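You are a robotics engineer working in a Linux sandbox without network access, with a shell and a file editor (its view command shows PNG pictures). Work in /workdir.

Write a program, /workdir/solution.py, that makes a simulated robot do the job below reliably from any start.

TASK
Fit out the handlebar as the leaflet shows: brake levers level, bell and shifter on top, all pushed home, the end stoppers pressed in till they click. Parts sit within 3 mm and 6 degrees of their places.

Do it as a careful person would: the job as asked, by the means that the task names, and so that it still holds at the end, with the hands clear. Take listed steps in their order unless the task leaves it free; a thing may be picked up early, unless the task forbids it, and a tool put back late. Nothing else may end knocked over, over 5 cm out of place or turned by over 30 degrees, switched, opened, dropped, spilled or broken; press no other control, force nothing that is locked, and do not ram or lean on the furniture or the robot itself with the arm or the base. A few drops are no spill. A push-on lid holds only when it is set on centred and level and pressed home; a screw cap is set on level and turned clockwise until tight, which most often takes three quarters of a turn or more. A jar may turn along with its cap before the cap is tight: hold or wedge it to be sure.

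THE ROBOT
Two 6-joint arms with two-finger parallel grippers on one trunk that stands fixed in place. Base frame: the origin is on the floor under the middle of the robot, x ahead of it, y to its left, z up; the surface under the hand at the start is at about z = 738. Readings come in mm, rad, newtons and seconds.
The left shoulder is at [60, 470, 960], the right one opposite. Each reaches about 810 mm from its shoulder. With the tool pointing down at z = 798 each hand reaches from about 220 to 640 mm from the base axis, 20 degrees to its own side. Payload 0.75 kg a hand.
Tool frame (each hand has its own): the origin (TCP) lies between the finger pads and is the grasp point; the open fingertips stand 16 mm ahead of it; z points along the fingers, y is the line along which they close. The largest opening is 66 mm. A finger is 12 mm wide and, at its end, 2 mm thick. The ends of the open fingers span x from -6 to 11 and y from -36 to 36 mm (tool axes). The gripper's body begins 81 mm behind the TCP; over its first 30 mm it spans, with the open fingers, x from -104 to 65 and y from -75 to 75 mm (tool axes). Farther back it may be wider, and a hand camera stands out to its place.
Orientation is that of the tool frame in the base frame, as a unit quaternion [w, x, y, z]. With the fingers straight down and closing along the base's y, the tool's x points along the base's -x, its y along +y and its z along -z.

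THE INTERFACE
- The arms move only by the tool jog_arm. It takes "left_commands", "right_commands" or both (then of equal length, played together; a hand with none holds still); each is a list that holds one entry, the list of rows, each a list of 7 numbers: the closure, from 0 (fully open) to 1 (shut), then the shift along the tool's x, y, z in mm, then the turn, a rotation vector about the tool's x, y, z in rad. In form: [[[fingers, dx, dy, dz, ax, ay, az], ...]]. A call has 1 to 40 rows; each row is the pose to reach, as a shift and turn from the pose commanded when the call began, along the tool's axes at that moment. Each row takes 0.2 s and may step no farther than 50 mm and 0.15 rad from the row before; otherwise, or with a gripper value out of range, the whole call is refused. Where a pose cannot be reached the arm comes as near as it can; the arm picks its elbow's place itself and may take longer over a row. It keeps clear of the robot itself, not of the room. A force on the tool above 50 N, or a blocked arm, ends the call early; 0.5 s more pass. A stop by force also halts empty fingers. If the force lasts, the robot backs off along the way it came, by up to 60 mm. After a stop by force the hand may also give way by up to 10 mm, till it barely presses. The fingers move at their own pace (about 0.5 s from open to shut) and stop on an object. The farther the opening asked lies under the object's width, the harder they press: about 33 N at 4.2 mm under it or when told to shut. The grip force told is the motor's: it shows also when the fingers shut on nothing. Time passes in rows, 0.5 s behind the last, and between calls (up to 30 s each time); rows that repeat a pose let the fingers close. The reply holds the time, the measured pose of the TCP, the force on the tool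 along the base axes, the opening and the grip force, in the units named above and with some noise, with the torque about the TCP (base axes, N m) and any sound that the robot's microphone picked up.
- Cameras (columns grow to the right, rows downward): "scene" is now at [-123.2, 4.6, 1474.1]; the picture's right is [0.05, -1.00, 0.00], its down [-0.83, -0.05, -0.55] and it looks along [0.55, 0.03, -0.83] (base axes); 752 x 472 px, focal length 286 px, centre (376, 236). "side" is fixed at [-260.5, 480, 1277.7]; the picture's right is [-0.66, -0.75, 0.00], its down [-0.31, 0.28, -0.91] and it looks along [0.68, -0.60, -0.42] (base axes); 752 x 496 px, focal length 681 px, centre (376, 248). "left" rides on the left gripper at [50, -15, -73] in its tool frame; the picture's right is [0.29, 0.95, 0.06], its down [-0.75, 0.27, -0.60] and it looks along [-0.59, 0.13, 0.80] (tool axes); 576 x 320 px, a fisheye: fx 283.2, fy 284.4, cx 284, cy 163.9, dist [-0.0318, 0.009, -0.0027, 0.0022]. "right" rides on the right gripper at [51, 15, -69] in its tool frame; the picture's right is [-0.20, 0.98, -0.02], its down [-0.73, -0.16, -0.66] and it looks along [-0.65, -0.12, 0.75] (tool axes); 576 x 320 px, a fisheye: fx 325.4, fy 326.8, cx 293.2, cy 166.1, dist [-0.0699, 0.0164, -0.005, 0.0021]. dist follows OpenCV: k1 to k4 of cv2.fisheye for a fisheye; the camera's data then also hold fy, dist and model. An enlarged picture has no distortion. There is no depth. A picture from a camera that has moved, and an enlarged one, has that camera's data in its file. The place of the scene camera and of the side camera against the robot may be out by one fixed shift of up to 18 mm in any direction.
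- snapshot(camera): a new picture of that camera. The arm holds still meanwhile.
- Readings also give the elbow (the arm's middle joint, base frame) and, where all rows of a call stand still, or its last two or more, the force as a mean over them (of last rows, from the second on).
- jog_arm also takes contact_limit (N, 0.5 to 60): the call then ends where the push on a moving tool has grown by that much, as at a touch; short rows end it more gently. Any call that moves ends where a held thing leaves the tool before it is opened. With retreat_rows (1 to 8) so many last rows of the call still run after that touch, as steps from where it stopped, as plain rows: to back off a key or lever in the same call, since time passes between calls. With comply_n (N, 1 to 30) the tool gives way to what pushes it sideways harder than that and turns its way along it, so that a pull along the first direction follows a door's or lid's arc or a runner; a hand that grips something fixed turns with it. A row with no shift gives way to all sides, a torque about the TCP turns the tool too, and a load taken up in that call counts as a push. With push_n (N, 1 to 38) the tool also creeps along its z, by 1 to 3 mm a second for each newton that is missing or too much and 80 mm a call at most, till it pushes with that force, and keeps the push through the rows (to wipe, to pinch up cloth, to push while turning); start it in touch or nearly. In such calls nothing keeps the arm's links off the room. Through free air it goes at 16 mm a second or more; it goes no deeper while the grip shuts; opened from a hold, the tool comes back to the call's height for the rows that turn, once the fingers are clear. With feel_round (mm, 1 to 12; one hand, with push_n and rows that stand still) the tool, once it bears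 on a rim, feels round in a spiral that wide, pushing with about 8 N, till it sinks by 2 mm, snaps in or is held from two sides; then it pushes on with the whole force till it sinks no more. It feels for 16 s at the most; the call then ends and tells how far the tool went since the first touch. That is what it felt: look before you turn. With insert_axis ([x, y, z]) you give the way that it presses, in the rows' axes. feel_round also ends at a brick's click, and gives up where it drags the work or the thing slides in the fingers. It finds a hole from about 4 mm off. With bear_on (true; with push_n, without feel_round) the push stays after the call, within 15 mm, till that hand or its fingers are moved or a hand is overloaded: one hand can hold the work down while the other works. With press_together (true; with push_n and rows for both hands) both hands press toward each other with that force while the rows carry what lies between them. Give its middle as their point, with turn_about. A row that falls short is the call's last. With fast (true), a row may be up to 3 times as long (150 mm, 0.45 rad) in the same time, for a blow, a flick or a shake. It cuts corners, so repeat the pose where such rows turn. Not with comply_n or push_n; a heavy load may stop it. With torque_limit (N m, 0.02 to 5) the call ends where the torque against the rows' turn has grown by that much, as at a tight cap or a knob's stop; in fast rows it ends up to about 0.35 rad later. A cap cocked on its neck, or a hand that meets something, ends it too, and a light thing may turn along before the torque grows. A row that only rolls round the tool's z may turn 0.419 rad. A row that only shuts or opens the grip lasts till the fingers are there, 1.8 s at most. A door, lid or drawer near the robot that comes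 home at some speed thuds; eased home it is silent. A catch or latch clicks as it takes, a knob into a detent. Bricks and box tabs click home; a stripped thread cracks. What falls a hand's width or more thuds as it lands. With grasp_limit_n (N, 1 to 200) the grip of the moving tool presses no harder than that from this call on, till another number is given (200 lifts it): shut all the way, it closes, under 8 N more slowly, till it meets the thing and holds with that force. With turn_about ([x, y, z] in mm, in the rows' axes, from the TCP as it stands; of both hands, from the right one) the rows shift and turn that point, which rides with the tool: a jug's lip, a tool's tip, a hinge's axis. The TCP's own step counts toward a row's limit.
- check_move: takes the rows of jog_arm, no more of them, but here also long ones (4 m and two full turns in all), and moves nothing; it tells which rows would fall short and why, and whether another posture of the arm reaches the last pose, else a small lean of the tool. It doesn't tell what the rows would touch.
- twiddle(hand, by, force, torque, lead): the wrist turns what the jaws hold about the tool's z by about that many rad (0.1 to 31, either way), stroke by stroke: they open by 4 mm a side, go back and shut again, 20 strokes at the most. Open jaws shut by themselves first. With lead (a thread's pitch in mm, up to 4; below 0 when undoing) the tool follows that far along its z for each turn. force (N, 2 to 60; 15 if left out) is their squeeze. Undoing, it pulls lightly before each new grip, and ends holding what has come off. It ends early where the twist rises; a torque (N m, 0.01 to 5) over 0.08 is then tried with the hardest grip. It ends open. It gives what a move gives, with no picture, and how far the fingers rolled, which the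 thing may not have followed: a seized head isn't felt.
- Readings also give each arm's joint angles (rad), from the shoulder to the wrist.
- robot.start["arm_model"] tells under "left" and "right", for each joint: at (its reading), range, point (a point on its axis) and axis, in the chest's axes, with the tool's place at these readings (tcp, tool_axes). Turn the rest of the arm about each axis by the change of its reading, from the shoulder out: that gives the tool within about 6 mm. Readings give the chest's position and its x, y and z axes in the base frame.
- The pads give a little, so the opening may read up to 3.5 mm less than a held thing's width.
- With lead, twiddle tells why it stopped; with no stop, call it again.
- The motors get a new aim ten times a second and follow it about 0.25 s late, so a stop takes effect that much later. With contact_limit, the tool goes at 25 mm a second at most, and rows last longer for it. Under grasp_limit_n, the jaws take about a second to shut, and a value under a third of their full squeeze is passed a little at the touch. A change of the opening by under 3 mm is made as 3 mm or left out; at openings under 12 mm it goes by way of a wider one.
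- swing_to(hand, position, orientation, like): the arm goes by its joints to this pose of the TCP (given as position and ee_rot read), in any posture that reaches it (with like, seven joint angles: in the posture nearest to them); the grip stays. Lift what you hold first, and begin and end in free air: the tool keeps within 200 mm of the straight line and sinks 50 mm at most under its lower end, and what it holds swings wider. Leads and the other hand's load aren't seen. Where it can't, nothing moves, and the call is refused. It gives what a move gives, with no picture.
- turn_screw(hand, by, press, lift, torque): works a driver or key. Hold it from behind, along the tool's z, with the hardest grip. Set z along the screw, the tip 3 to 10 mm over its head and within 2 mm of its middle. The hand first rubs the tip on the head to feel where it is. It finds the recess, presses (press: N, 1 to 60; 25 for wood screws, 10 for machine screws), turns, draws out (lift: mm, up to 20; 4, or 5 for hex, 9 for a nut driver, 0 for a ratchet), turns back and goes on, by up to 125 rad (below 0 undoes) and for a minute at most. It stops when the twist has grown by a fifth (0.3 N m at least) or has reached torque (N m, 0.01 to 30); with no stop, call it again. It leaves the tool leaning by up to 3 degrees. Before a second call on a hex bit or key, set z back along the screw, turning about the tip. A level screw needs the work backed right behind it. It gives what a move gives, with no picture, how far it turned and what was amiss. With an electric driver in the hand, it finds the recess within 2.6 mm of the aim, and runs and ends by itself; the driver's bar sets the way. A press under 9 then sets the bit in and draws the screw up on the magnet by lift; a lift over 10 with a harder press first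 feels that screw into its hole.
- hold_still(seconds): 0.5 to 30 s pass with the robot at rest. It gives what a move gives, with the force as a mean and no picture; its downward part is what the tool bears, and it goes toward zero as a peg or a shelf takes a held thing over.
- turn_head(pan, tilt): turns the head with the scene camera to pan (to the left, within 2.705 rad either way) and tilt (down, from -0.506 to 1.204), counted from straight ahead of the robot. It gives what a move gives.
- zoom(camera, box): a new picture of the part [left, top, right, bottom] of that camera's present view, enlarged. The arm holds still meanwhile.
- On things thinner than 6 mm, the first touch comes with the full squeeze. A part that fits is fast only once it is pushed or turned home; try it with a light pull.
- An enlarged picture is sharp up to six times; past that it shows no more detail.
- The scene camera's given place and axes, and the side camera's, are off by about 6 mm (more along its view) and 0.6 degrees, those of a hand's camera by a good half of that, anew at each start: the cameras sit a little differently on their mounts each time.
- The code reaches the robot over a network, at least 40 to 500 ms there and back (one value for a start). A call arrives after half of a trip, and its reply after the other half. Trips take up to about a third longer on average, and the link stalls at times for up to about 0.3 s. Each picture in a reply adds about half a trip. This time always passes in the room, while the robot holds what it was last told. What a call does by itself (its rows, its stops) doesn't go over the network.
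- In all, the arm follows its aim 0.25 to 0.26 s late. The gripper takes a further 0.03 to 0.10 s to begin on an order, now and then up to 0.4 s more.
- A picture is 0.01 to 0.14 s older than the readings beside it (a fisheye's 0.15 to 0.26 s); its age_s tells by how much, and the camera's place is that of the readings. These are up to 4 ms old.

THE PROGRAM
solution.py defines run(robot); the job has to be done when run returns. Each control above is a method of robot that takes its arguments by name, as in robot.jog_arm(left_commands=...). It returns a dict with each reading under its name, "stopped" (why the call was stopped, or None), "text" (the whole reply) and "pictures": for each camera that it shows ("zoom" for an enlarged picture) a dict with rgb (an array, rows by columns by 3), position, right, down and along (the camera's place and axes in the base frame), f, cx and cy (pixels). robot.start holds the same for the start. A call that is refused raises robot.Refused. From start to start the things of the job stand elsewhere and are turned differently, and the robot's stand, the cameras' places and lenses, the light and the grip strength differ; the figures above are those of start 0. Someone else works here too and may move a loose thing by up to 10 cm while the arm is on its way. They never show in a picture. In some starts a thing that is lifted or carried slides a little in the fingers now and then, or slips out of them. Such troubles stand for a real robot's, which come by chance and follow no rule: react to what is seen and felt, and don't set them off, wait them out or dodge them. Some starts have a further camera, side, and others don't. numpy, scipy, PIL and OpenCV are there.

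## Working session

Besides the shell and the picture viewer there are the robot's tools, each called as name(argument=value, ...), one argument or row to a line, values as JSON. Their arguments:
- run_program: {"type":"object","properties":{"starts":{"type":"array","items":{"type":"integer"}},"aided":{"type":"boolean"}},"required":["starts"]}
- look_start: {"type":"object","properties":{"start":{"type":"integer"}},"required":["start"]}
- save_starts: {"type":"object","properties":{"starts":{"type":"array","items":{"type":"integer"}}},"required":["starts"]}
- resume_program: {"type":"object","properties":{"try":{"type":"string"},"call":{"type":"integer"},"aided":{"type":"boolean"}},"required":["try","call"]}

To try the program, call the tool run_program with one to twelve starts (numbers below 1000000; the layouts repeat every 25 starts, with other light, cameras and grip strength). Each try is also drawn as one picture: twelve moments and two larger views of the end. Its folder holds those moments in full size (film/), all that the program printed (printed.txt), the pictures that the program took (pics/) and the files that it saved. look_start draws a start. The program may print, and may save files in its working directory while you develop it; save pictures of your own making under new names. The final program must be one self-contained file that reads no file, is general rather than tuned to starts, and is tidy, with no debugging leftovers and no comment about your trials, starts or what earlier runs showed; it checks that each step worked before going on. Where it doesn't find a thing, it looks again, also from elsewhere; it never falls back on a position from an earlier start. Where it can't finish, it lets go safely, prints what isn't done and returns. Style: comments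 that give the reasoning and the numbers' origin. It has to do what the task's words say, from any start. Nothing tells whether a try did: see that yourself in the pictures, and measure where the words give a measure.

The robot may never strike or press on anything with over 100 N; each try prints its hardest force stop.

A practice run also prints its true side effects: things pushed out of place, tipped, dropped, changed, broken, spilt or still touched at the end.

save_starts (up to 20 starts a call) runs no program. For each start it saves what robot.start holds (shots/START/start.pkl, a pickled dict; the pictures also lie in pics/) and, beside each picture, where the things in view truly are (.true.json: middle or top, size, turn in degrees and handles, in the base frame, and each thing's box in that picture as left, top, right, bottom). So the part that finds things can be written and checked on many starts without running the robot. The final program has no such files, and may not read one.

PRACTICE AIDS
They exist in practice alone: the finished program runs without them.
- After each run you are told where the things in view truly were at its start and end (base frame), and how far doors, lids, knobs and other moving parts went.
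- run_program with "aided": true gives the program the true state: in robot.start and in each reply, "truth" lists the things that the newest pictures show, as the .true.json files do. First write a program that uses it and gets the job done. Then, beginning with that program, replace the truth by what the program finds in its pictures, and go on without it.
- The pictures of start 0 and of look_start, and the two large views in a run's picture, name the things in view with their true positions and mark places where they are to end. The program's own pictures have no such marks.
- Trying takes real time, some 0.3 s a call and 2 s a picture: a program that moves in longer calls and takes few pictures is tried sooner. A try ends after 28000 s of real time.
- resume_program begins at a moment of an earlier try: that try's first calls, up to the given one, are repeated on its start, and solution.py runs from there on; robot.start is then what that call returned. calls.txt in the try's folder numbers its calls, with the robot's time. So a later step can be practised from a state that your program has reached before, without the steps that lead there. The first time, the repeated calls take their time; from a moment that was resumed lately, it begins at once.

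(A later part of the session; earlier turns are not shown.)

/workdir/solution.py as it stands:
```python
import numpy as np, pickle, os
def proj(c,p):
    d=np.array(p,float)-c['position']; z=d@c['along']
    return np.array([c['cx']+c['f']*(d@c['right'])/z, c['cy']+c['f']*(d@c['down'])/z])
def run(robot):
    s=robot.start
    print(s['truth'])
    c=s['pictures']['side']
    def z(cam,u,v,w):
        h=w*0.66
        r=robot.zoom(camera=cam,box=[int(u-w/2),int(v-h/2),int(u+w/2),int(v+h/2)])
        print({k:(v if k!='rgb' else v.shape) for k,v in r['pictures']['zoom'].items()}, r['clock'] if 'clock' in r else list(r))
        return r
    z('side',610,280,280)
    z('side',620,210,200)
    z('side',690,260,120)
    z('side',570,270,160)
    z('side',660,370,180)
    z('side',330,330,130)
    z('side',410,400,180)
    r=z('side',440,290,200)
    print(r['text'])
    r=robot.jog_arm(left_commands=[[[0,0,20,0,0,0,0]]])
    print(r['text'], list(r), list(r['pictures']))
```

run_program(
  starts=[4],
  aided=true,
)

```text
start 4: the program ran to its end; ended at 2 s after 9 calls; force stops 0; side effects: none; picture: runs/003_start4/film.png
truly, at the start (base frame, mm): grip collar middle [292.0, 236.0, 772.0], turned 5.0 degrees; handlebar grip middle [284.0, 335.0, 772.0], turned -175.0 degrees; grip collar middle [311.0, 8.0, 772.0], turned 5.0 degrees; handlebar grip middle [319.0, -91.0, 772.0], turned -175.0 degrees; brake lever middle [391.0, 322.0, 777.0], turned 9.0 degrees; bicycle bell middle [361.0, 219.0, 779.0], turned 17.0 degrees; bar end stopper middle [298.0, 165.0, 772.0], turned 5.0 degrees; brake lever middle [424.0, -61.0, 777.0], turned 2.0 degrees; thumb shifter middle [363.0, 37.0, 774.0], turned 3.0 degrees; bar end stopper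 middle [305.0, 79.0, 772.0], turned 5.0 degrees; handlebar stand middle [487.0, 137.0, 820.0], turned -85.0 degrees; handlebar board middle [415.0, 131.0, 752.0], turned -85.0 degrees
truly, at the end (base frame, mm): grip collar middle [292.0, 236.0, 772.0], turned 5.0 degrees; handlebar grip middle [284.0, 335.0, 772.0], turned -175.0 degrees; grip collar middle [311.0, 8.0, 772.0], turned 5.0 degrees; handlebar grip middle [319.0, -91.0, 772.0], turned -175.0 degrees; brake lever middle [391.0, 322.0, 777.0], turned 9.0 degrees; bicycle bell middle [361.0, 219.0, 779.0], turned 17.0 degrees; bar end stopper middle [298.0, 165.0, 772.0], turned 5.0 degrees; brake lever middle [424.0, -61.0, 777.0], turned 2.0 degrees; thumb shifter middle [363.0, 37.0, 774.0], turned 3.0 degrees; bar end stopper middle [305.0, 79.0, 772.0], turned 5.0 degrees; handlebar stand middle [487.0, 137.0, 820.0], turned -85.0 degrees; handlebar board middle [415.0, 131.0, 752.0], turned -85.0 degrees
, 'cy': -258.4, 'age_s': 0.123, 'rgb': (496, 752, 3)} ['stopped', 'text', '4.17 times; it has an f, cx and cy of its own', 'truth', 'pictures']
{'position': array([ 112.8, -714.8, 1177.4]), 'right': array([ 0.9393, -0.3432,  0.    ]), 'down': array([-0.0945, -0.2585, -0.9614]), 'along': array([ 0.3299,  0.903 , -0.2752]), 'f': 3941.5, 'cx': 642.1, 'cy': -223.4, 'age_s': 0.062, 'rgb': (496, 752, 3)} ['stopped', 'text', '5.78 times; it has an f, cx and cy of its own', 'truth', 'pictures']
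{'position': array([ 112.8, -714.8, 1177.4]), 'right': array([ 0.9393, -0.3432,  0.    ]), 'down': array([-0.0945, -0.2585, -0.9614]), 'along': array([ 0.3299,  0.903 , -0.2752]), 'f': 2840.0, 'cx': 234.3, 'cy': -383.5, 'age_s': 0.069, 'rgb': (496, 752, 3)} ['stopped', 'text', '4.17 times; it has an f, cx and cy of its own', 'truth', 'pictures']
{'position': array([ 112.8, -714.8, 1177.4]), 'right': array([ 0.9393, -0.3432,  0.    ]), 'down': array([-0.0945, -0.2585, -0.9614]), 'along': array([ 0.3299,  0.903 , -0.2752]), 'f': 2560.3, 'cx': 135.5, 'cy': 90.2, 'age_s': 0.075, 'rgb': (496, 752, 3)} ['stopped', 'text', '3.76 times; it has an f, cx and cy of its own', 'truth', 'pictures']
3.76 times; it has an f, cx and cy of its own
clock: 1.9
left_position: [344.9, 355.2, 1106.1]
left_ee_rot: [-0.01, 0.0, 1.0, 0.004]
left_wrist_force: [9.6, -3.4, 5.5]
left_wrist_torque: [-0.15, -0.23, 0.02]
left_grip_width: 66.1
left_grasp_force: 0.0
left_joint angles: [0.384, -0.148, 0.0, 1.585, 0.0, 1.728, 0.382]
left_elbow: [73.0, 465.0, 1265.9]
right_position: [288.8, -23.5, 1035.6]
right_ee_rot: [-0.003, -0.001, 1.0, -0.007]
right_wrist_force: [-2.9, -4.8, -2.4]
right_wrist_torque: [-0.02, -0.05, -0.04]
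right_grip_width: 66.1
right_grasp_force: 0.1
right_joint angles: [1.098, 0.559, 0.0, 0.836, 0.0, 1.763, 1.094]
right_elbow: [155.8, -284.1, 1183.1]
left joints allow a turn about the tool's z of: [3.316, -2.618]
chest position: [-0.1, -0.0, 960.0]
chest axes: [[1.0, 0.0, 0.0], [0.0, 1.0, 0.0], [0.0, 0.0, 1.0]]
head pan, tilt: [0.387, 1.077] ['stopped', 'text', 'clock', 'left_position', 'left_ee_rot', 'left_wrist_force', 'left_wrist_torque', 'left_grip_width', 'left_grasp_force', 'left_joint angles', 'left_elbow', 'right_position', 'right_ee_rot', 'right_wrist_force', 'right_wrist_torque', 'right_grip_width', 'right_grasp_force', 'right_joint angles', 'right_elbow', "left joints allow a turn about the tool's z of", 'chest position', 'chest axes', 'head pan, tilt', 'truth', 'pictures'] []
```

```bash
cd /workdir; ls runs/003_start4 runs/003_start4/*/; cat runs/003_start4/calls.txt; head -c 2500 runs/003_start4/printed.txt; cat > mont.py <<'E'
import sys
from PIL import Image, ImageDraw
def mont(out,files,cols=2,scale=1.0,label=True):
    ims=[Image.open(f).convert('RGB') for f in files]
    ims=[im.resize((int(im.width*scale),int(im.height*scale)),Image.LANCZOS) for im in ims]
    w=max(i.width for i in ims);h=max(i.height for i in ims)
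    W=Image.new('RGB',(w*cols,h*((len(ims)+cols-1)//cols)))
    for j,im in enumerate(ims):
        if label: ImageDraw.Draw(im).text((2,2),files[j].split('/')[-1],fill=(255,0,255))
        W.paste(im,(w*(j%cols),h*(j//cols)))
    W.save(out)
if __name__=='__main__':
    mont(sys.argv[1],sys.argv[4:],int(sys.argv[2]),float(sys.argv[3]))
E
python3 mont.py v/a.png 2 1 $(ls runs/003_start4/pics/*zoom*.png)
```

```text
runs/003_start4:
calls.txt
film
film.png
pics
printed.txt
solution.py

runs/003_start4/film/:
00_0s.png
01_0s.png
02_0s.png
03_0s.png
04_0s.png
05_0s.png
06_2s.png
07_2s.png
08_2s.png
09_2s.png
10_2s.png
11_2s.png

runs/003_start4/pics/:
000_left.json
000_left.png
000_right.json
000_right.png
000_scene.json
000_scene.png
000_side.json
000_side.png
001_zoom.json
001_zoom.png
002_zoom.json
002_zoom.png
003_zoom.json
003_zoom.png
004_zoom.json
004_zoom.png
005_zoom.json
005_zoom.png
006_zoom.json
006_zoom.png
007_zoom.json
007_zoom.png
008_zoom.json
008_zoom.png
1 0.1 s zoom
2 0.2 s zoom
3 0.3 s zoom
4 0.5 s zoom
5 0.6 s zoom
6 0.8 s zoom
7 0.9 s zoom
8 1.1 s zoom
9 1.9 s jog_arm
[{'name': 'grip collar', 'centre': [292.0, 236.0, 772.0], 'size': [30.0, 30.0, 10.0], 'yaw': 5.0, 'tilt': 90, 'foot_top_z': [757.0, 787.0]}, {'name': 'handlebar grip', 'centre': [284.0, 335.0, 772.0], 'size': [30.0, 30.0, 103.0], 'yaw': -175.0, 'tilt': 90, 'foot_top_z': [757.0, 787.0]}, {'name': 'grip collar', 'centre': [311.0, 8.0, 772.0], 'size': [30.0, 30.0, 10.0], 'yaw': 5.0, 'tilt': 90, 'foot_top_z': [757.0, 787.0]}, {'name': 'handlebar grip', 'centre': [319.0, -91.0, 772.0], 'size': [30.0, 30.0, 103.0], 'yaw': -175.0, 'tilt': 90, 'foot_top_z': [757.0, 787.0]}, {'name': 'brake lever', 'centre': [391.0, 322.0, 777.0], 'size': [83.0, 30.0, 128.0], 'yaw': 9.0, 'tilt': 72, 'foot_top_z':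 [728.0, 825.0]}, {'name': 'bicycle bell', 'centre': [361.0, 219.0, 779.0], 'size': [51.0, 62.0, 43.0], 'yaw': 17.0, 'tilt': 90, 'foot_top_z': [748.0, 810.0]}, {'name': 'bar end stopper', 'centre': [298.0, 165.0, 772.0], 'size': [30.0, 30.0, 26.0], 'yaw': 5.0, 'tilt': 90, 'foot_top_z': [757.0, 787.0]}, {'name': 'brake lever', 'centre': [424.0, -61.0, 777.0], 'size': [83.0, 30.0, 128.0], 'yaw': 2.0, 'tilt': 72, 'foot_top_z': [728.0, 826.0]}, {'name': 'thumb shifter', 'centre': [363.0, 37.0, 774.0], 'size': [54.0, 52.0, 32.0], 'yaw': 3.0, 'tilt': 90, 'foot_top_z': [748.0, 800.0]}, {'name': 'bar end stopper', 'centre': [305.0, 79.0, 772.0], 'size': [30.0, 30.0, 26.0], 'yaw': 5.0, 'tilt': 90, 'foot_top_z': [757.0, 787.0]}, {'name': 'handlebar stand', 'centre': [487.0, 137.0, 820.0], 'size': [228.0, 124.0, 145.0], 'yaw': -85.0, 'tilt': 0, 'foot_top_z': [748.0, 892.0]}, {'name': 'handlebar board', 'centre': [415.0, 131.0, 752.0], 'size': [590.0, 295.0, 30.0], 'yaw': -85.0, 'tilt': 0, 'foot_top_z': [736.0, 767.0]}]
{'position': array([ 112.8, -714.8, 1177.4]), 'right': array([ 0.9393, -0.3432,  0.    ]), 'down': array([-0.0945, -0.2585, -0.9614]), 'along': array([ 0.3299,  0.903 , -0.2752]), 'f': 1826.8, 'cx': -251.4, 'cy': 163.5, 'age_s': 0.098, 'rgb': (496, 752, 3)} ['stopped', 'text', '2.68 times; it has an f, cx and cy of its own', 'truth', 'pictures']
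{'position': array([ 112.8, -714.8, 1177.4]), 'right': array([ 0.9393, -0.3432,  0.    ]), 'down': array([-0.0945, -0.2585, -0.9614]), 'along': array([ 0.3299,  0.903 , -0.2752]), 'f': 2560.3, 'cx': -540.8, 'cy': 390.8, 'age_s': 0.104, 'rgb': (496, 752, 3)} ['stopped', 'text', '3.76 times; it has an f, cx and cy of its own', 'truth', 'pictures']
{'position': array([ 112.8, -714.8, 1177.4]), 'right': array([ 0.9393, -0.3432,  0. 
```

View /workdir/v/a.png

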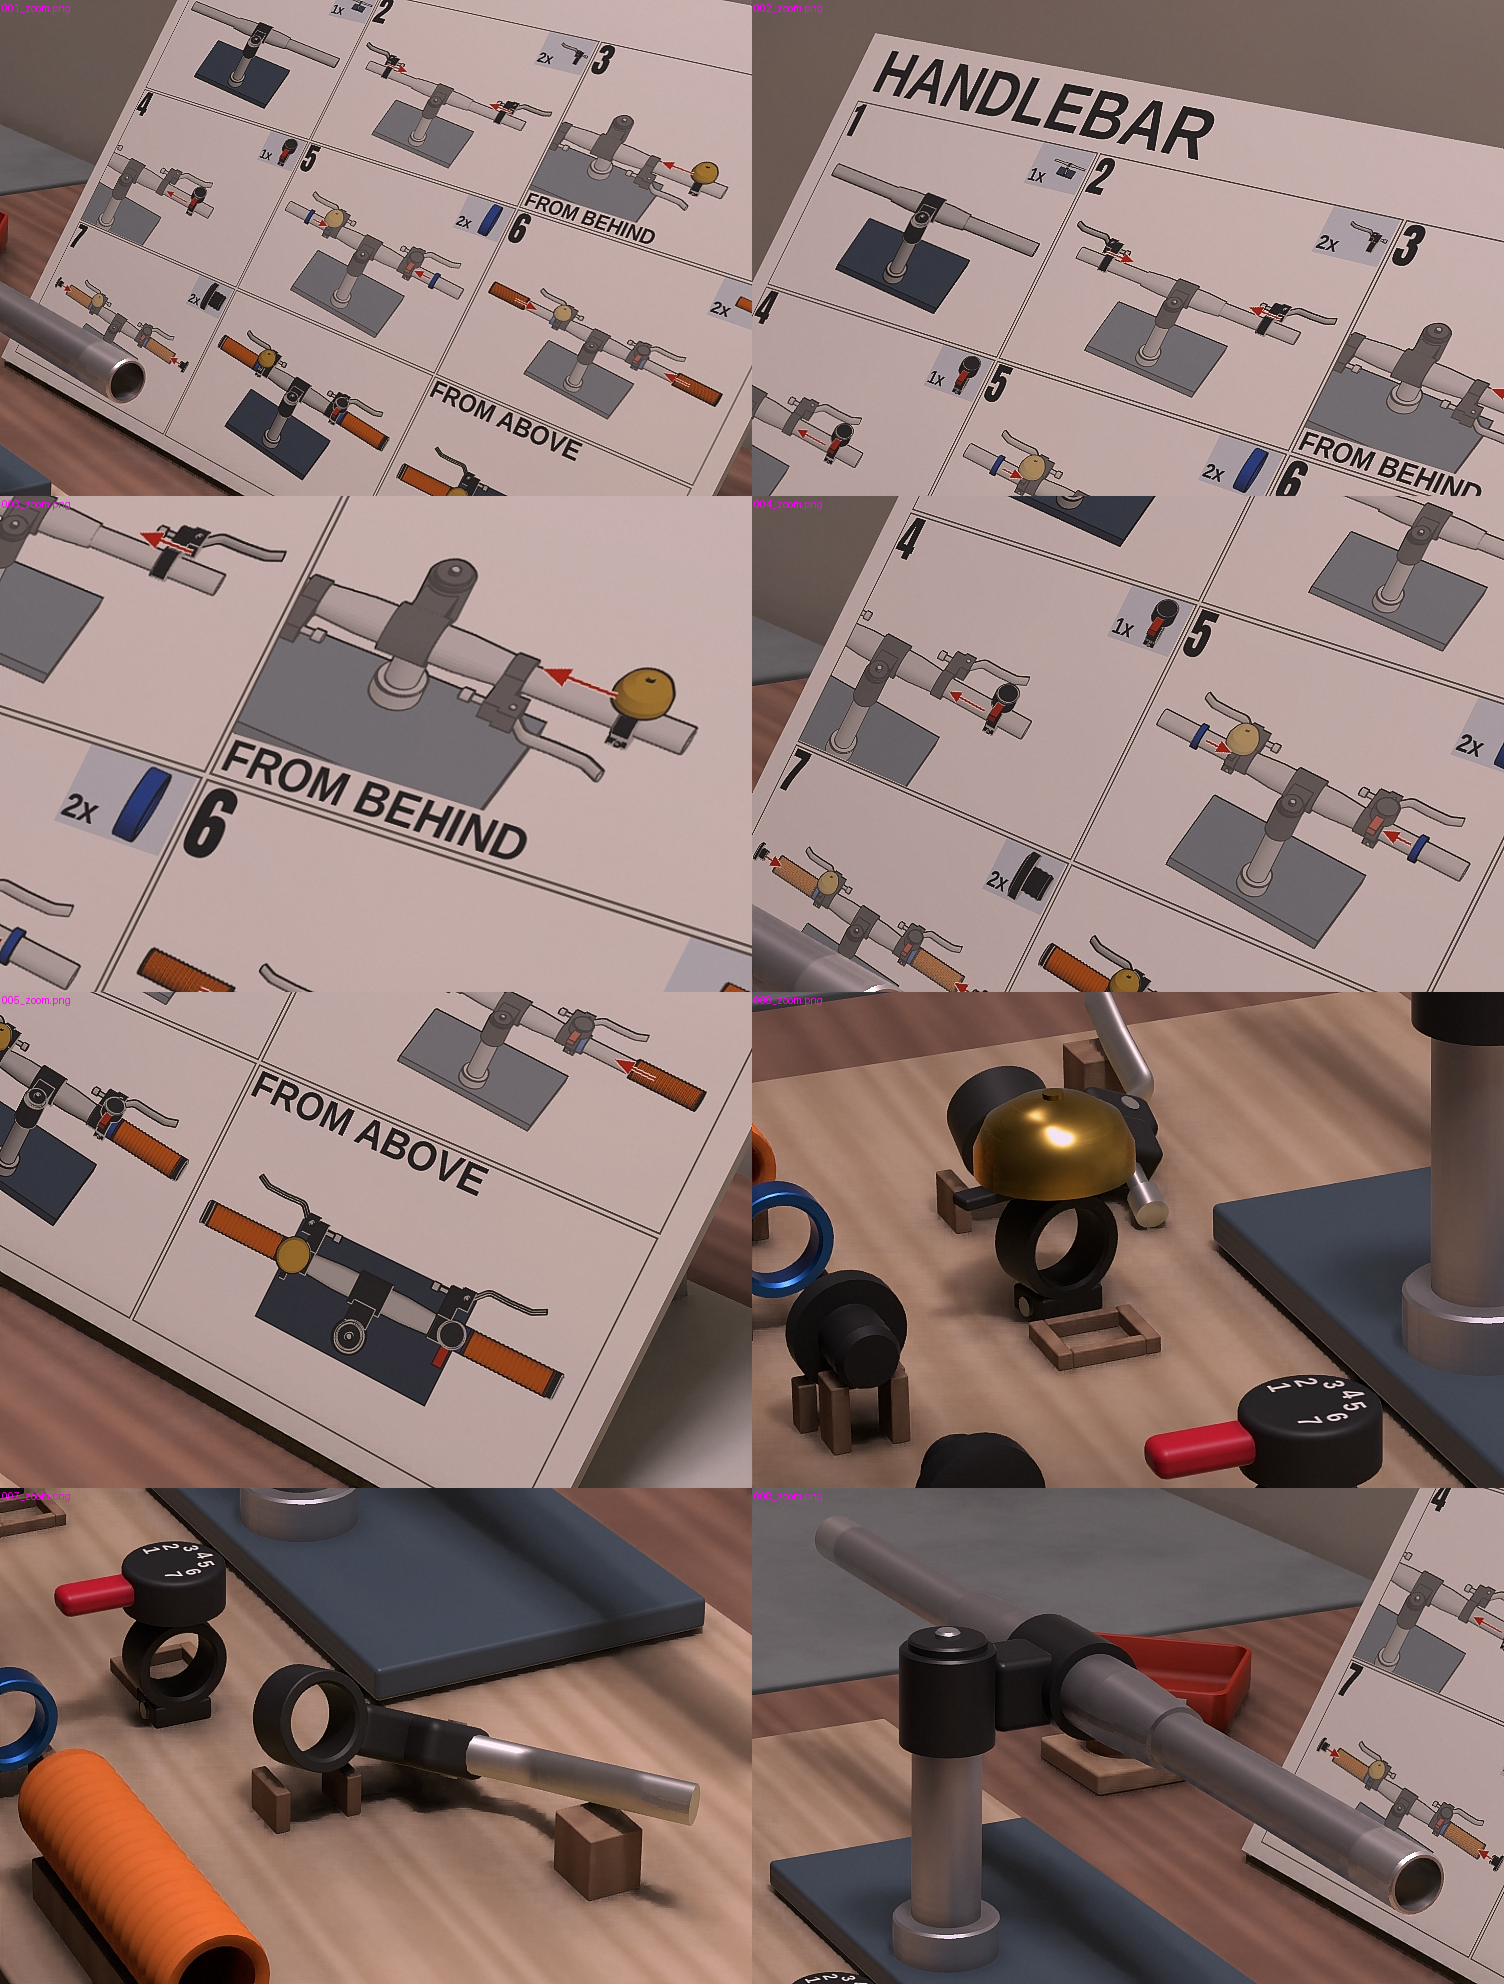

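look_start(
  start=9,
)

```text
clock: 0.0
left_position: [301.0, 186.5, 1093.3]
left_ee_rot: [-0.003, 0.0, 1.0, 0.003]
left_wrist_force: [-0.1, 0.0, -0.5]
left_wrist_torque: [0.01, -0.05, 0.03]
left_grip_width: 65.9
left_grasp_force: 0.0
left_joint angles: [0.866, 0.056, 0.0, 1.391, 0.002, 1.705, 0.864]
left_elbow: [109.9, 412.2, 1256.2]
right_position: [284.1, -57.3, 1051.2]
right_ee_rot: [-0.003, 0.0, 1.0, -0.006]
right_wrist_force: [0.2, -0.2, 0.3]
right_wrist_torque: [-0.02, -0.05, 0.02]
right_grip_width: 65.9
right_grasp_force: 0.0
right_joint angles: [1.073, 0.414, 0.0, 1.023, 0.0, 1.719, 1.072]
right_elbow: [144.1, -316.0, 1210.9]
chest position: [-0.2, -0.1, 959.9]
chest axes: [[1.0, 0.0, 0.0], [0.0, 1.0, 0.0], [0.0, 0.0, 1.0]]
head pan, tilt: [-0.099, 0.796]
pictures: runs/004_start9/pics/000_scene.png, runs/004_start9/pics/000_right.png, runs/004_start9/pics/000_left.png, runs/004_start9/pics/000_side.png
```

View /workdir/runs/003_start4/film.png

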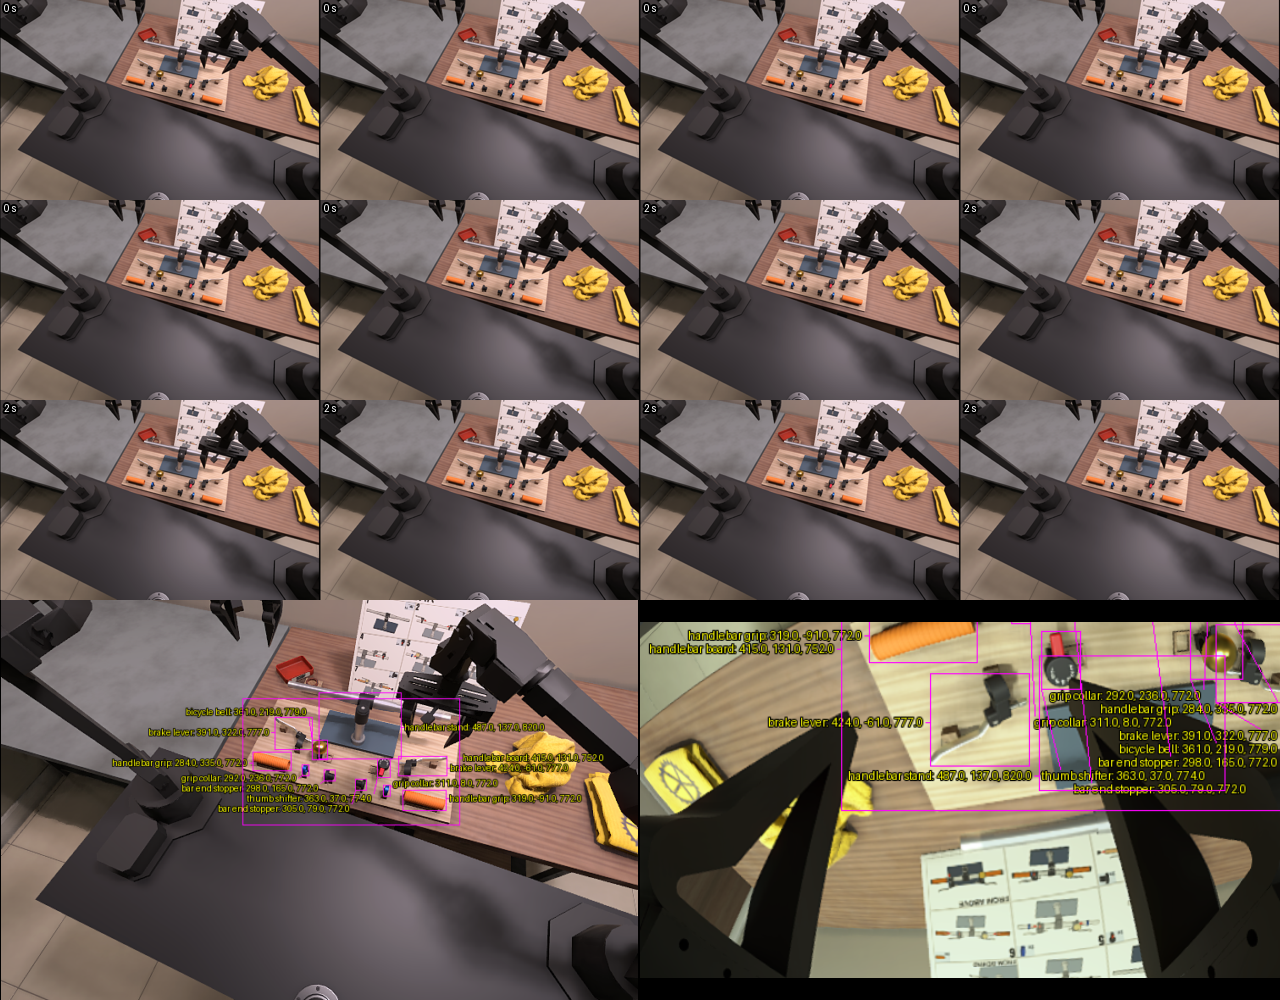

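```bash
cd /workdir; python3 - <<'E'
from PIL import Image
import pickle,json,numpy as np
ims=[]
for i in range(25):
    s=pickle.load(open(f'shots/{i}/start.pkl','rb'))
    t=json.load(open(f'shots/{i}/pics/000_scene.true.json'))['things']
    b=[x for x in t if x['name']=='handlebar board'][0]
    c=s['pictures']['side']
    d=np.array(b['centre'])+[70,0,70]-c['position'];z=d@c['along']
    u=c['cx']+c['f']*d@c['right']/z; v=c['cy']+c['f']*d@c['down']/z
    w=c['f']*330/z
    ims.append(Image.fromarray(c['rgb']).crop((int(u-w),int(v-w*.75),int(u+w),int(v+w*.75))).resize((400,300),Image.LANCZOS))
    from scipy.spatial.transform import Rotation as Ro
    o=''
    for h in('left','right'):
        q=s[h+'_ee_rot'];R=Ro.from_quat(q[1:]+q[:1]).as_matrix();c=s['pictures'][h]
        o+=f" {h[0]} {np.round(R.T@(c['position']-s[h+'_position']),0)} {np.round(R.T@c['along'],2)} {np.round(R.T@c['right'],2)} {c['f']}"
    print(i,o, s['pictures']['scene']['f'])
W=Image.new('RGB',(2000,1200))
for j,im in enumerate(ims[5:]): W.paste(im,(400*(j%5),300*(j//5)))
W.save('v/a.png')
E
```

```text
0  l [ 49. -16. -74.] [-0.59  0.13  0.8 ] [0.29 0.96 0.06] 283.2 r [ 50.  16. -70.] [-0.65 -0.12  0.75] [-0.21  0.98 -0.02] 325.4 285.6
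1  l [ 53. -12. -71.] [-0.5   0.2   0.84] [ 0.24  0.97 -0.09] 306.5 r [ 47.  11. -71.] [-0.57 -0.15  0.81] [-0.29  0.96 -0.02] 342.3 388.7
2  l [ 50. -13. -70.] [-0.59  0.13  0.8 ] [0.25 0.97 0.03] 288.8 r [ 49.   8. -70.] [-0.6  -0.15  0.79] [-0.24  0.97  0.  ] 284.6 291.7
3  l [ 49. -12. -71.] [-0.52  0.11  0.85] [0.32 0.94 0.08] 291.9 r [ 50.  12. -70.] [-0.6  -0.17  0.78] [-0.28  0.96 -0.01] 291.7 316.4
4  l [ 42. -17. -68.] [-0.6   0.18  0.78] [0.29 0.96 0.  ] 292.2 r [ 46.  15. -70.] [-0.64 -0.17  0.75] [-0.19  0.98  0.06] 309.4 356.6
5  l [ 55. -10. -72.] [-0.64  0.1   0.76] [0.29 0.95 0.11] 291.3 r [ 54.  14. -72.] [-0.58 -0.12  0.81] [-0.25  0.97 -0.04] 285.0 339.6
6  l [ 50. -12. -71.] [-0.63  0.13  0.77] [0.26 0.96 0.06] 323.9 r [ 52.  13. -68.] [-0.6  -0.14  0.79] [-0.25  0.97 -0.02] 304.3 370.7
7  l [ 55. -12. -74.] [-0.63  0.21  0.75] [ 0.28  0.96 -0.03] 297.4 r [ 50.  17. -69.] [-0.59 -0.19  0.78] [-0.26  0.97  0.03] 317.8 285.4
8  l [ 46. -18. -72.] [-0.57  0.09  0.81] [0.18 0.98 0.01] 290.4 r [ 47.  15. -70.] [-0.62 -0.12  0.78] [-0.22  0.98 -0.03] 300.2 313.8
9  l [ 50. -19. -70.] [-0.59  0.12  0.8 ] [0.2  0.98 0.  ] 294.2 r [ 51.  10. -73.] [-0.58 -0.18  0.8 ] [-0.34  0.94 -0.03] 315.6 363.1
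10  l [ 55. -17. -74.] [-0.54  0.11  0.83] [0.3  0.95 0.07] 307.5 r [ 53.  20. -72.] [-0.55 -0.09  0.83] [-0.3   0.95 -0.1 ] 313.9 357.2
11  l [ 52. -20. -72.] [-0.62  0.21  0.76] [ 0.21  0.97 -0.1 ] 293.3 r [ 46.  13. -70.] [-0.62 -0.19  0.76] [-0.21  0.98  0.08] 297.0 318.5
12  l [ 44. -19. -68.] [-0.54  0.13  0.83] [ 0.23  0.97 -0.  ] 317.2 r [ 50.  12. -72.] [-0.59 -0.2   0.78] [-0.29  0.96  0.03] 305.1 283.4
13  l [ 47. -15. -74.] [-0.61  0.15  0.78] [0.26 0.96 0.03] 296.3 r [ 46.  15. -71.] [-0.6  -0.12  0.79] [-0.26  0.96 -0.06] 287.6 363.4
14  l [ 47. -15. -73.] [-0.57  0.13  0.81] [0.27 0.96 0.03] 293.8 r [ 54.  10. -68.] [-0.58 -0.13  0.8 ] [-0.29  0.96 -0.05] 304.5 378.4
15  l [ 51. -16. -71.] [-0.52  0.16  0.84] [0.29 0.96 0.  ] 284.0 r [ 52.  16. -68.] [-0.62 -0.13  0.78] [-0.17  0.99  0.03] 326.5 363.5
16  l [ 49. -14. -72.] [-0.64  0.14  0.75] [ 0.17  0.98 -0.03] 302.4 r [ 47.  14. -71.] [-0.57 -0.16  0.81] [-0.29  0.96 -0.02] 298.1 335.0
17  l [ 48.  -9. -73.] [-0.58  0.22  0.78] [ 0.34  0.94 -0.01] 322.6 r [ 44.  19. -71.] [-0.58 -0.22  0.79] [-0.35  0.93  0.01] 296.3 380.5
18  l [ 50.  -9. -73.] [-0.55  0.13  0.82] [0.28 0.96 0.03] 281.6 r [ 54.  12. -70.] [-0.52 -0.16  0.84] [-0.31  0.95 -0.  ] 288.9 300.8
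19  l [ 50. -17. -71.] [-0.58  0.21  0.79] [0.35 0.94 0.01] 279.6 r [ 54.  19. -74.] [-0.51 -0.16  0.84] [-0.33  0.95 -0.02] 293.9 327.0
20  l [ 53. -15. -70.] [-0.58  0.14  0.81] [ 0.23  0.97 -0.  ] 309.0 r [ 55.  10. -73.] [-0.59 -0.12  0.79] [-0.3   0.95 -0.08] 296.9 319.8
21  l [ 49. -10. -72.] [-0.55  0.08  0.83] [0.19 0.98 0.04] 309.8 r [ 49.  14. -69.] [-0.61 -0.23  0.76] [-0.32  0.95  0.03] 311.1 344.3
22  l [ 45. -10. -70.] [-0.62  0.15  0.77] [0.32 0.95 0.07] 309.0 r [ 53.  12. -70.] [-0.63 -0.19  0.75] [-0.24  0.97  0.05] 285.6 296.3
23  l [ 46. -13. -70.] [-0.61  0.1   0.79] [0.26 0.96 0.08] 291.0 r [ 54.  17. -71.] [-0.57 -0.22  0.79] [-0.33  0.94  0.02] 294.1 346.9
24  l [ 51. -13. -69.] [-0.54  0.12  0.83] [0.31 0.95 0.06] 313.7 r [ 56.  13. -73.] [-0.64 -0.15  0.75] [-0.17  0.98  0.05] 292.3 365.0
```

View /workdir/v/a.png

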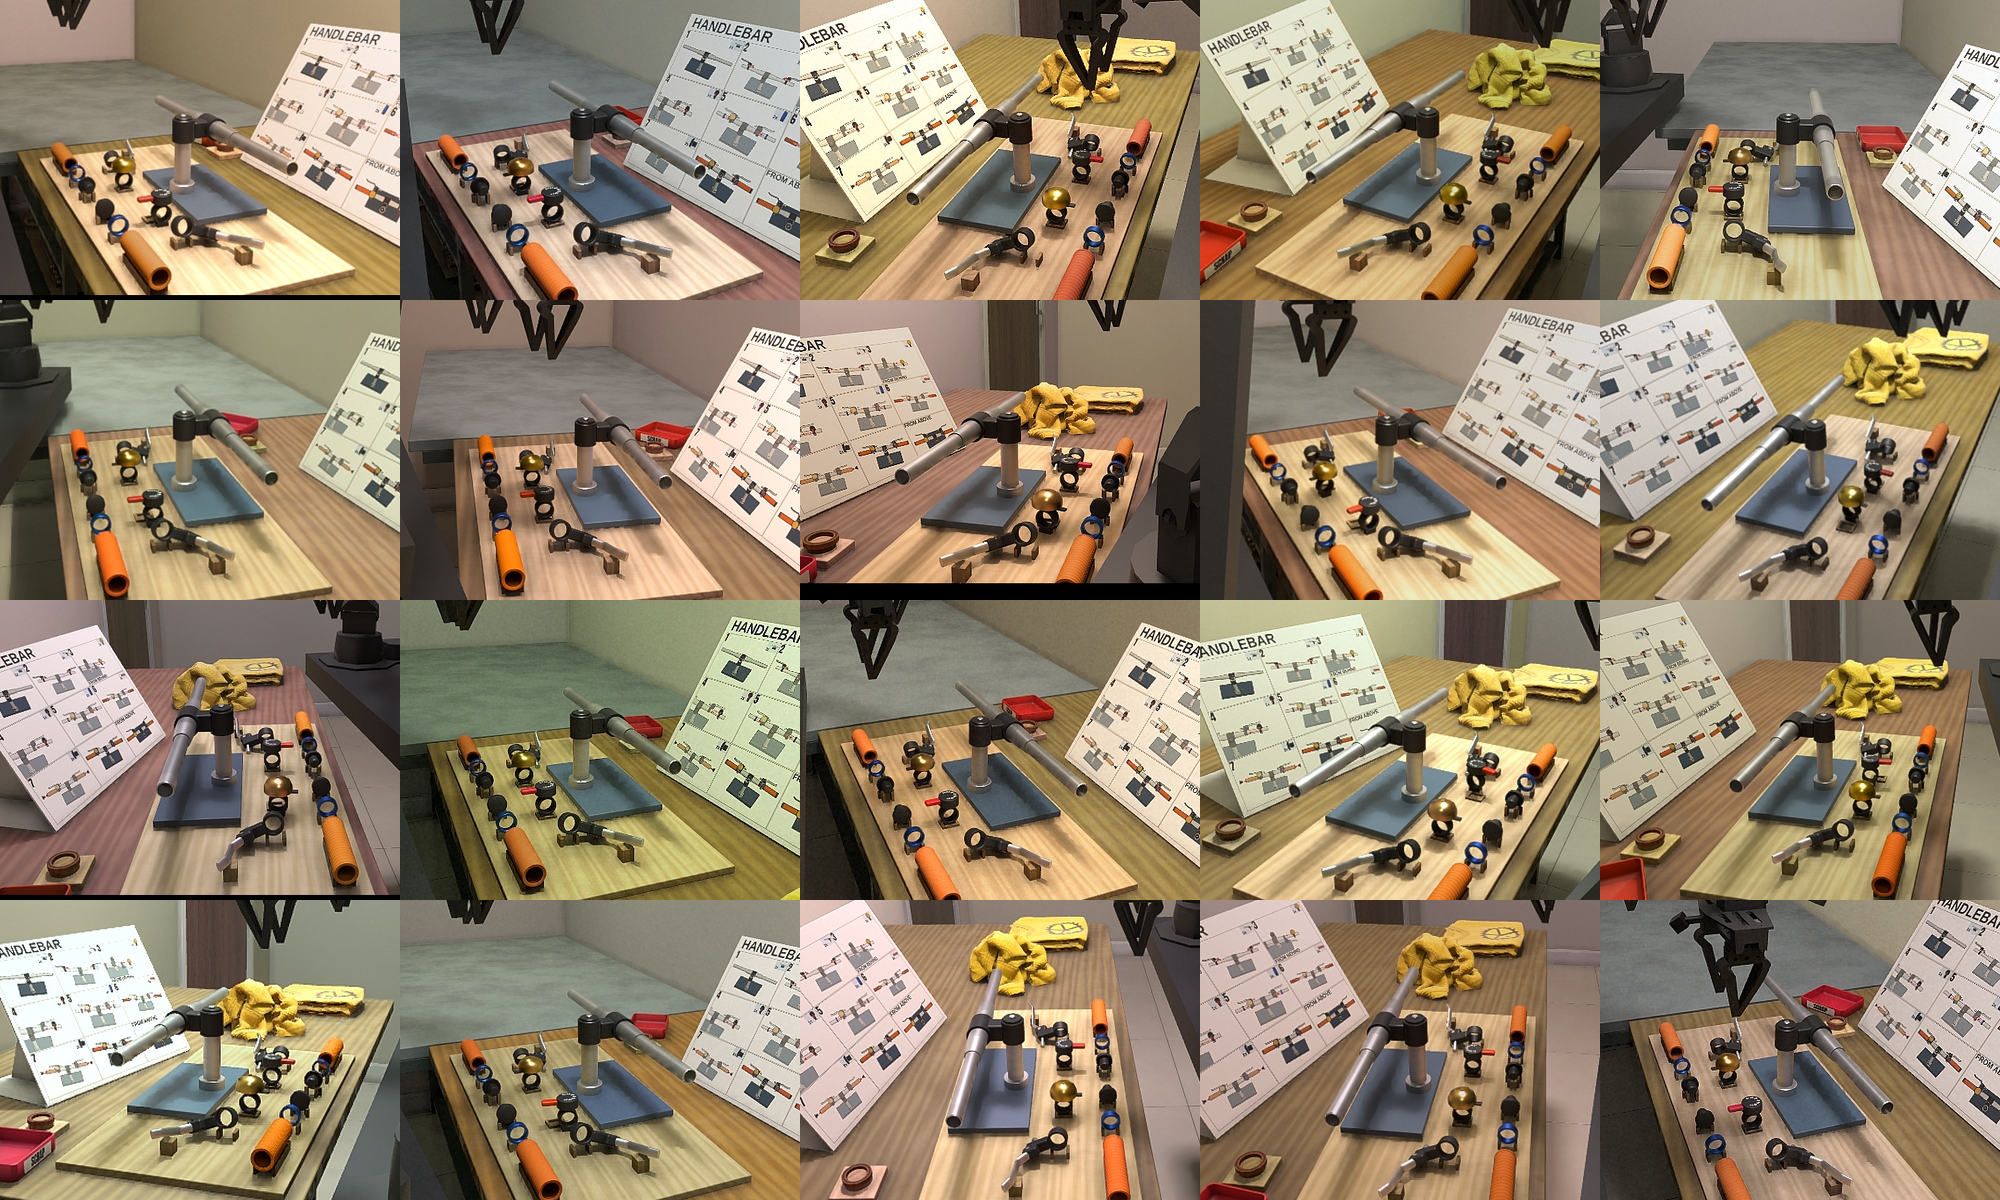

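```bash
cd /workdir; mkdir -p dev; cat > dev/base.py <<'E'
import numpy as np, pickle, os, time
from scipy.spatial.transform import Rotation as Ro
def rot(v): return Ro.from_rotvec(v).as_matrix()
def rvec(R): return Ro.from_matrix(R).as_rotvec()
class Rec:
    def __init__(s,robot):
        s.r=robot; s.start=robot.start; s.Refused=robot.Refused; s.log=[('start',{},robot.start,time.time())]; s.last=robot.start
    def __getattr__(s,n):
        f=getattr(s.r,n)
        def g(**k):
            r=f(**k); s.log.append((n,k,r,time.time()))
            if 'left_position' in r: s.last=r
            return r
        return g
    def save(s): pickle.dump(s.log,open('log.pkl','wb'))
def pose(r,h):
    q=r[h+'_ee_rot']; return np.array(r[h+'_position'],float),Ro.from_quat(list(q[1:])+[q[0]]).as_matrix()
class Arm:
    def __init__(s,rb,h):
        s.rb=rb;s.h=h;s.p,s.R=pose(rb.last,h);s.g=0
    def rows(s,ps,**k):
        rows=[[float(s.g)]+list(map(float,s.R.T@(p-s.p)))+list(map(float,rvec(s.R.T@R))) for p,R in ps]
        r=s.rb.jog_arm(**{s.h+'_commands':[rows]},**k); s.p,s.R=np.array(ps[-1][0],float),ps[-1][1]
        s.rb.log[-1][2]['cmd']=(s.h,s.p.copy(),s.R.copy())
        if r['stopped']: print('STOP',r['stopped'])
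        return r
    def go(s,p,R=None,step=30,hold=0,**k):
        p=np.array(p,float); R=s.R if R is None else R
        w=rvec(s.R.T@R); n=int(max(1,np.ceil(np.linalg.norm(p-s.p)/step),np.ceil(np.linalg.norm(w)/0.14)))
        return s.rows([(s.p+(p-s.p)*min(1,i/n),s.R@rot(w*min(1,i/n))) for i in range(1,n+1+hold)],**k)
    def show(s,t=''):
        r=s.rb.last;p,R=pose(r,s.h)
        print(t,'t',r['clock'],'p',p,'err',np.round(p-s.p,1),np.round(np.degrees(rvec(R@s.R.T)),2),'F',r[s.h+'_wrist_force'],'w',r[s.h+'_grip_width'],r[s.h+'_grasp_force'])
def down(xdir):
    x=np.array([np.cos(xdir),np.sin(xdir),0]);z=np.array([0,0,-1.]);return np.c_[x,np.cross(z,x),z]
def proj(c,p):
    d=np.array(p,float)-c['position']; x,y,z=d@c['right'],d@c['down'],d@c['along']
    if c.get('model')=='fisheye':
        r=np.hypot(x,y);t=np.arctan2(r,z);k=c['dist'];t=t*(1+k[0]*t**2+k[1]*t**4+k[2]*t**6+k[3]*t**8)
        return np.array([c['cx']+c['f']*t*x/r,c['cy']+c['fy']*t*y/r])
    return np.array([c['cx']+c['f']*x/z, c['cy']+c['f']*y/z])
def board(truth):
    b=[x for x in truth if x['name']=='handlebar board'][0]
    s=b['size'][0]/600;a=np.radians(b['yaw']+90)
    st=[x for x in truth if x['name']=='handlebar stand'][0]
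    o=np.array(b['centre']);o[2]=st['foot_top_z'][0]
    return (lambda *p: o+rot([0,0,a])@np.array(p,float)*s),a,s
def run(robot):
    rb=Rec(robot)
    try: main(rb)
    finally: rb.save()
E
cat > dev/e1.py <<'E'
def main(rb):
    B,a,s=board(rb.start['truth'])
    print(os.cpu_count(), os.getcwd())
    L=Arm(rb,'left');R=Arm(rb,'right')
    for A,sg in((L,1),(R,-1)):
        A.go(B(95,sg*260,200),down(a+sg*np.pi/2)); A.show()
    c=rb.snapshot(camera='scene')['pictures']['scene']
    def z(cam,u,v,w,h):
        r=rb.zoom(camera=cam,box=[u-w/2,v-h/2,u+w/2,v+h/2]); p=r['pictures']['zoom']; print(r['text'],p['rgb'].shape,p['f'],p['cx'],p['cy'],p['along'])
    z('scene',*proj(c,B(0,0,50)),300,188)
    z('scene',*proj(c,B(0,0,50)),100,100)
    z('scene',*proj(c,B(95,0,122)),200,50)
    for A,sg in((L,1),(R,-1)):
        rb.snapshot(camera=A.h)
        A.go(B(95,sg*245,128)); A.show()
        print(rb.snapshot(camera=A.h)['pictures'][A.h]['along'])
        z(A.h,288,160,576,320); z(A.h,288,120,288,160); z(A.h,288,120,200,200)
    A=L
    p0=A.p.copy()
    for ax in range(3):
        for d in [1,2,3,4,6,8,7,6,5,4,2,0]:
            A.go(p0+np.eye(3)[ax]*d); A.show(f'{ax} {d}')
    rb.hold_still(seconds=3);A.show('hold')
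    rb.hold_still(seconds=3);A.show('hold')
    for A,sg in((L,1),(R,-1)):
        A.go(B(95,sg*260,200))
        A.go(B(-30,sg*170,200))
        for p in [(-35,150,70),(-48,68,100),(-116,44,90),(-116,116,70),(-116,218,70)]:
            A.go(B(p[0],sg*p[1],110));A.go(B(p[0],sg*p[1],p[2]));A.show()
            rb.snapshot(camera=A.h); z(A.h,288,210,360,200)
        A.go(B(-116,sg*260,200))
    print([(l[0],round(l[3]-m[3],2)) for l,m in zip(rb.log[1:],rb.log)])
E
cat dev/base.py dev/e1.py > solution.py
```

```text
(no output)
```

run_program(
  starts=[9],
  aided=true,
)

```text
start 9: the program ran to its end; ended at 83 s after 102 calls; force stops 0; side effects: none; picture: runs/005_start9/film.png
truly, at the start (base frame, mm): grip collar middle [327.0, 131.0, 784.0], turned 4.0 degrees; handlebar grip middle [320.0, 234.0, 784.0], turned -176.0 degrees; grip collar middle [343.0, -105.0, 784.0], turned 4.0 degrees; handlebar grip middle [350.0, -209.0, 784.0], turned -176.0 degrees; brake lever middle [431.0, 219.0, 788.0], turned 8.0 degrees; bicycle bell middle [400.0, 86.0, 790.0], turned 4.0 degrees; bar end stopper middle [332.0, 57.0, 784.0], turned 4.0 degrees; brake lever middle [458.0, -178.0, 788.0], turned 0.0 degrees; thumb shifter middle [402.0, -52.0, 785.0], turned 4.0 degrees; bar end stopper middle [338.0, -32.0, 784.0], turned 4.0 degrees; handlebar board middle [453.0, 21.0, 762.0], turned -86.0 degrees; handlebar stand middle [527.0, 26.0, 833.0], turned -86.0 degrees
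truly, at the end (base frame, mm): grip collar middle [327.0, 131.0, 784.0], turned 4.0 degrees; handlebar grip middle [320.0, 234.0, 784.0], turned -176.0 degrees; grip collar middle [343.0, -105.0, 784.0], turned 4.0 degrees; handlebar grip middle [350.0, -209.0, 784.0], turned -176.0 degrees; brake lever middle [431.0, 219.0, 788.0], turned 8.0 degrees; bicycle bell middle [400.0, 86.0, 790.0], turned 4.0 degrees; bar end stopper middle [332.0, 57.0, 784.0], turned 4.0 degrees; brake lever middle [458.0, -178.0, 788.0], turned 0.0 degrees; thumb shifter middle [402.0, -52.0, 785.0], turned 4.0 degrees; bar end stopper middle [338.0, -32.0, 784.0], turned 4.0 degrees; handlebar board middle [453.0, 21.0, 762.0], turned -86.0 degrees; handlebar stand middle [527.0, 26.0, 833.0], turned -86.0 degrees; yellow cycling jersey middle [586.0, -475.0, 781.0], its own corners (two of the hem, then the upper outer ends) [[615.0, -533.0, 748.0], [565.0, -486.0, 748.0], [590.0, -369.0, 748.0], [624.0, -448.0, 747.0]], the middle of its top edge [607.0, -458.0, 823.0], 17% lying open; rusty bearing middle [673.0, 242.0, 770.0], turned 94.0 degrees; scrap tray middle [681.0, 347.0, 759.0], turned -86.0 degrees
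p [339.  -31.5 849.7] err [ 0.9  0.5 -0.1] [-0.17  0.32 -0.03] F [5.7, 7.6, 0.3] w 65.9 0.1
1.21 times; it has an f, cx and cy of its own (576, 576, 3) 383.2 300.3 213.9 [ 0.1368  0.5866 -0.7982]
 t 78.4 p [ 344.2 -102.1  838.3] err [1.  3.2 8.9] [ 0.82 -0.3  -0.11] F [1.5, 1.0, 5.5] w 65.9 0.0
1.21 times; it has an f, cx and cy of its own (576, 576, 3) 383.2 300.3 213.9 [ 0.1463  0.5982 -0.7879]
 t 81.2 p [ 352.8 -206.2  837.2] err [2.3 2.9 7.8] [ 0.83 -0.46 -0.03] F [1.0, 1.1, 3.7] w 65.9 0.0
1.21 times; it has an f, cx and cy of its own (576, 576, 3) 383.2 300.3 213.9 [ 0.1468  0.599  -0.7872]
[('jog_arm', 1.71), ('jog_arm', 1.72), ('snapshot', 0.68), ('zoom', 0.49), ('zoom', 0.49), ('zoom', 0.48), ('snapshot', 0.9), ('jog_arm', 0.72), ('snapshot', 0.68), ('zoom', 0.71), ('zoom', 0.73), ('zoom', 0.71), ('snapshot', 0.68), ('jog_arm', 0.77), ('snapshot', 0.7), ('zoom', 0.68), ('zoom', 0.66), ('zoom', 0.68), ('jog_arm', 0.51), ('jog_arm', 0.55), ('jog_arm', 0.48), ('jog_arm', 0.49), ('jog_arm', 0.53), ('jog_arm', 0.5), ('jog_arm', 0.48), ('jog_arm', 0.47), ('jog_arm', 0.59), ('jog_arm', 0.47), ('jog_arm', 0.46), ('jog_arm', 0.47), ('jog_arm', 0.46), ('jog_arm', 0.51), ('jog_arm', 0.5), ('jog_arm', 0.55), ('jog_arm', 0.47), ('jog_arm', 0.48), ('jog_arm', 0.46), ('jog_arm', 0.54), ('jog_arm', 0.47), ('jog_arm', 0.46), ('jog_arm', 0.62), ('jog_arm', 0.47), ('jog_arm', 0.46), ('jog_arm', 0.47), ('jog_arm', 0.45), ('jog_arm', 0.46), ('jog_arm', 0.47), ('jog_arm', 0.68), ('jog_arm', 0.49), ('jog_arm', 0.51), ('jog_arm', 0.53), ('jog_arm', 0.48), ('jog_arm', 0.46), ('jog_arm', 0.49), ('hold_still', 1.85), ('hold_still', 1.76), ('jog_arm', 0.92), ('jog_arm', 1.11), ('jog_arm', 0.85), ('jog_arm', 0.59), ('snapshot', 0.81), ('zoom', 0.79), ('jog_arm', 0.91), ('jog_arm', 0.5), ('snapshot',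 0.71), ('zoom', 0.88), ('jog_arm', 0.7), ('jog_arm', 0.48), ('snapshot', 0.79), ('zoom', 0.68), ('jog_arm', 0.73), ('jog_arm', 0.64), ('snapshot', 0.71), ('zoom', 0.78), ('jog_arm', 0.85), ('jog_arm', 0.58), ('snapshot', 0.78), ('zoom', 0.73), ('jog_arm', 0.96), ('jog_arm', 0.69), ('jog_arm', 1.02), ('jog_arm', 0.91), ('jog_arm', 0.55), ('snapshot', 0.6), ('zoom', 0.61), ('jog_arm', 0.88), ('jog_arm', 0.47), ('snapshot', 0.77), ('zoom', 0.77), ('jog_arm', 0.72), ('jog_arm', 0.48), ('snapshot', 0.68), ('zoom', 0.69), ('jog_arm', 0.76), ('jog_arm', 0.59), ('snapshot', 0.95), ('zoom', 0.94), ('jog_arm', 0.83), ('jog_arm', 0.56), ('snapshot', 0.69), ('zoom', 0.69), ('jog_arm', 0.87)]
```

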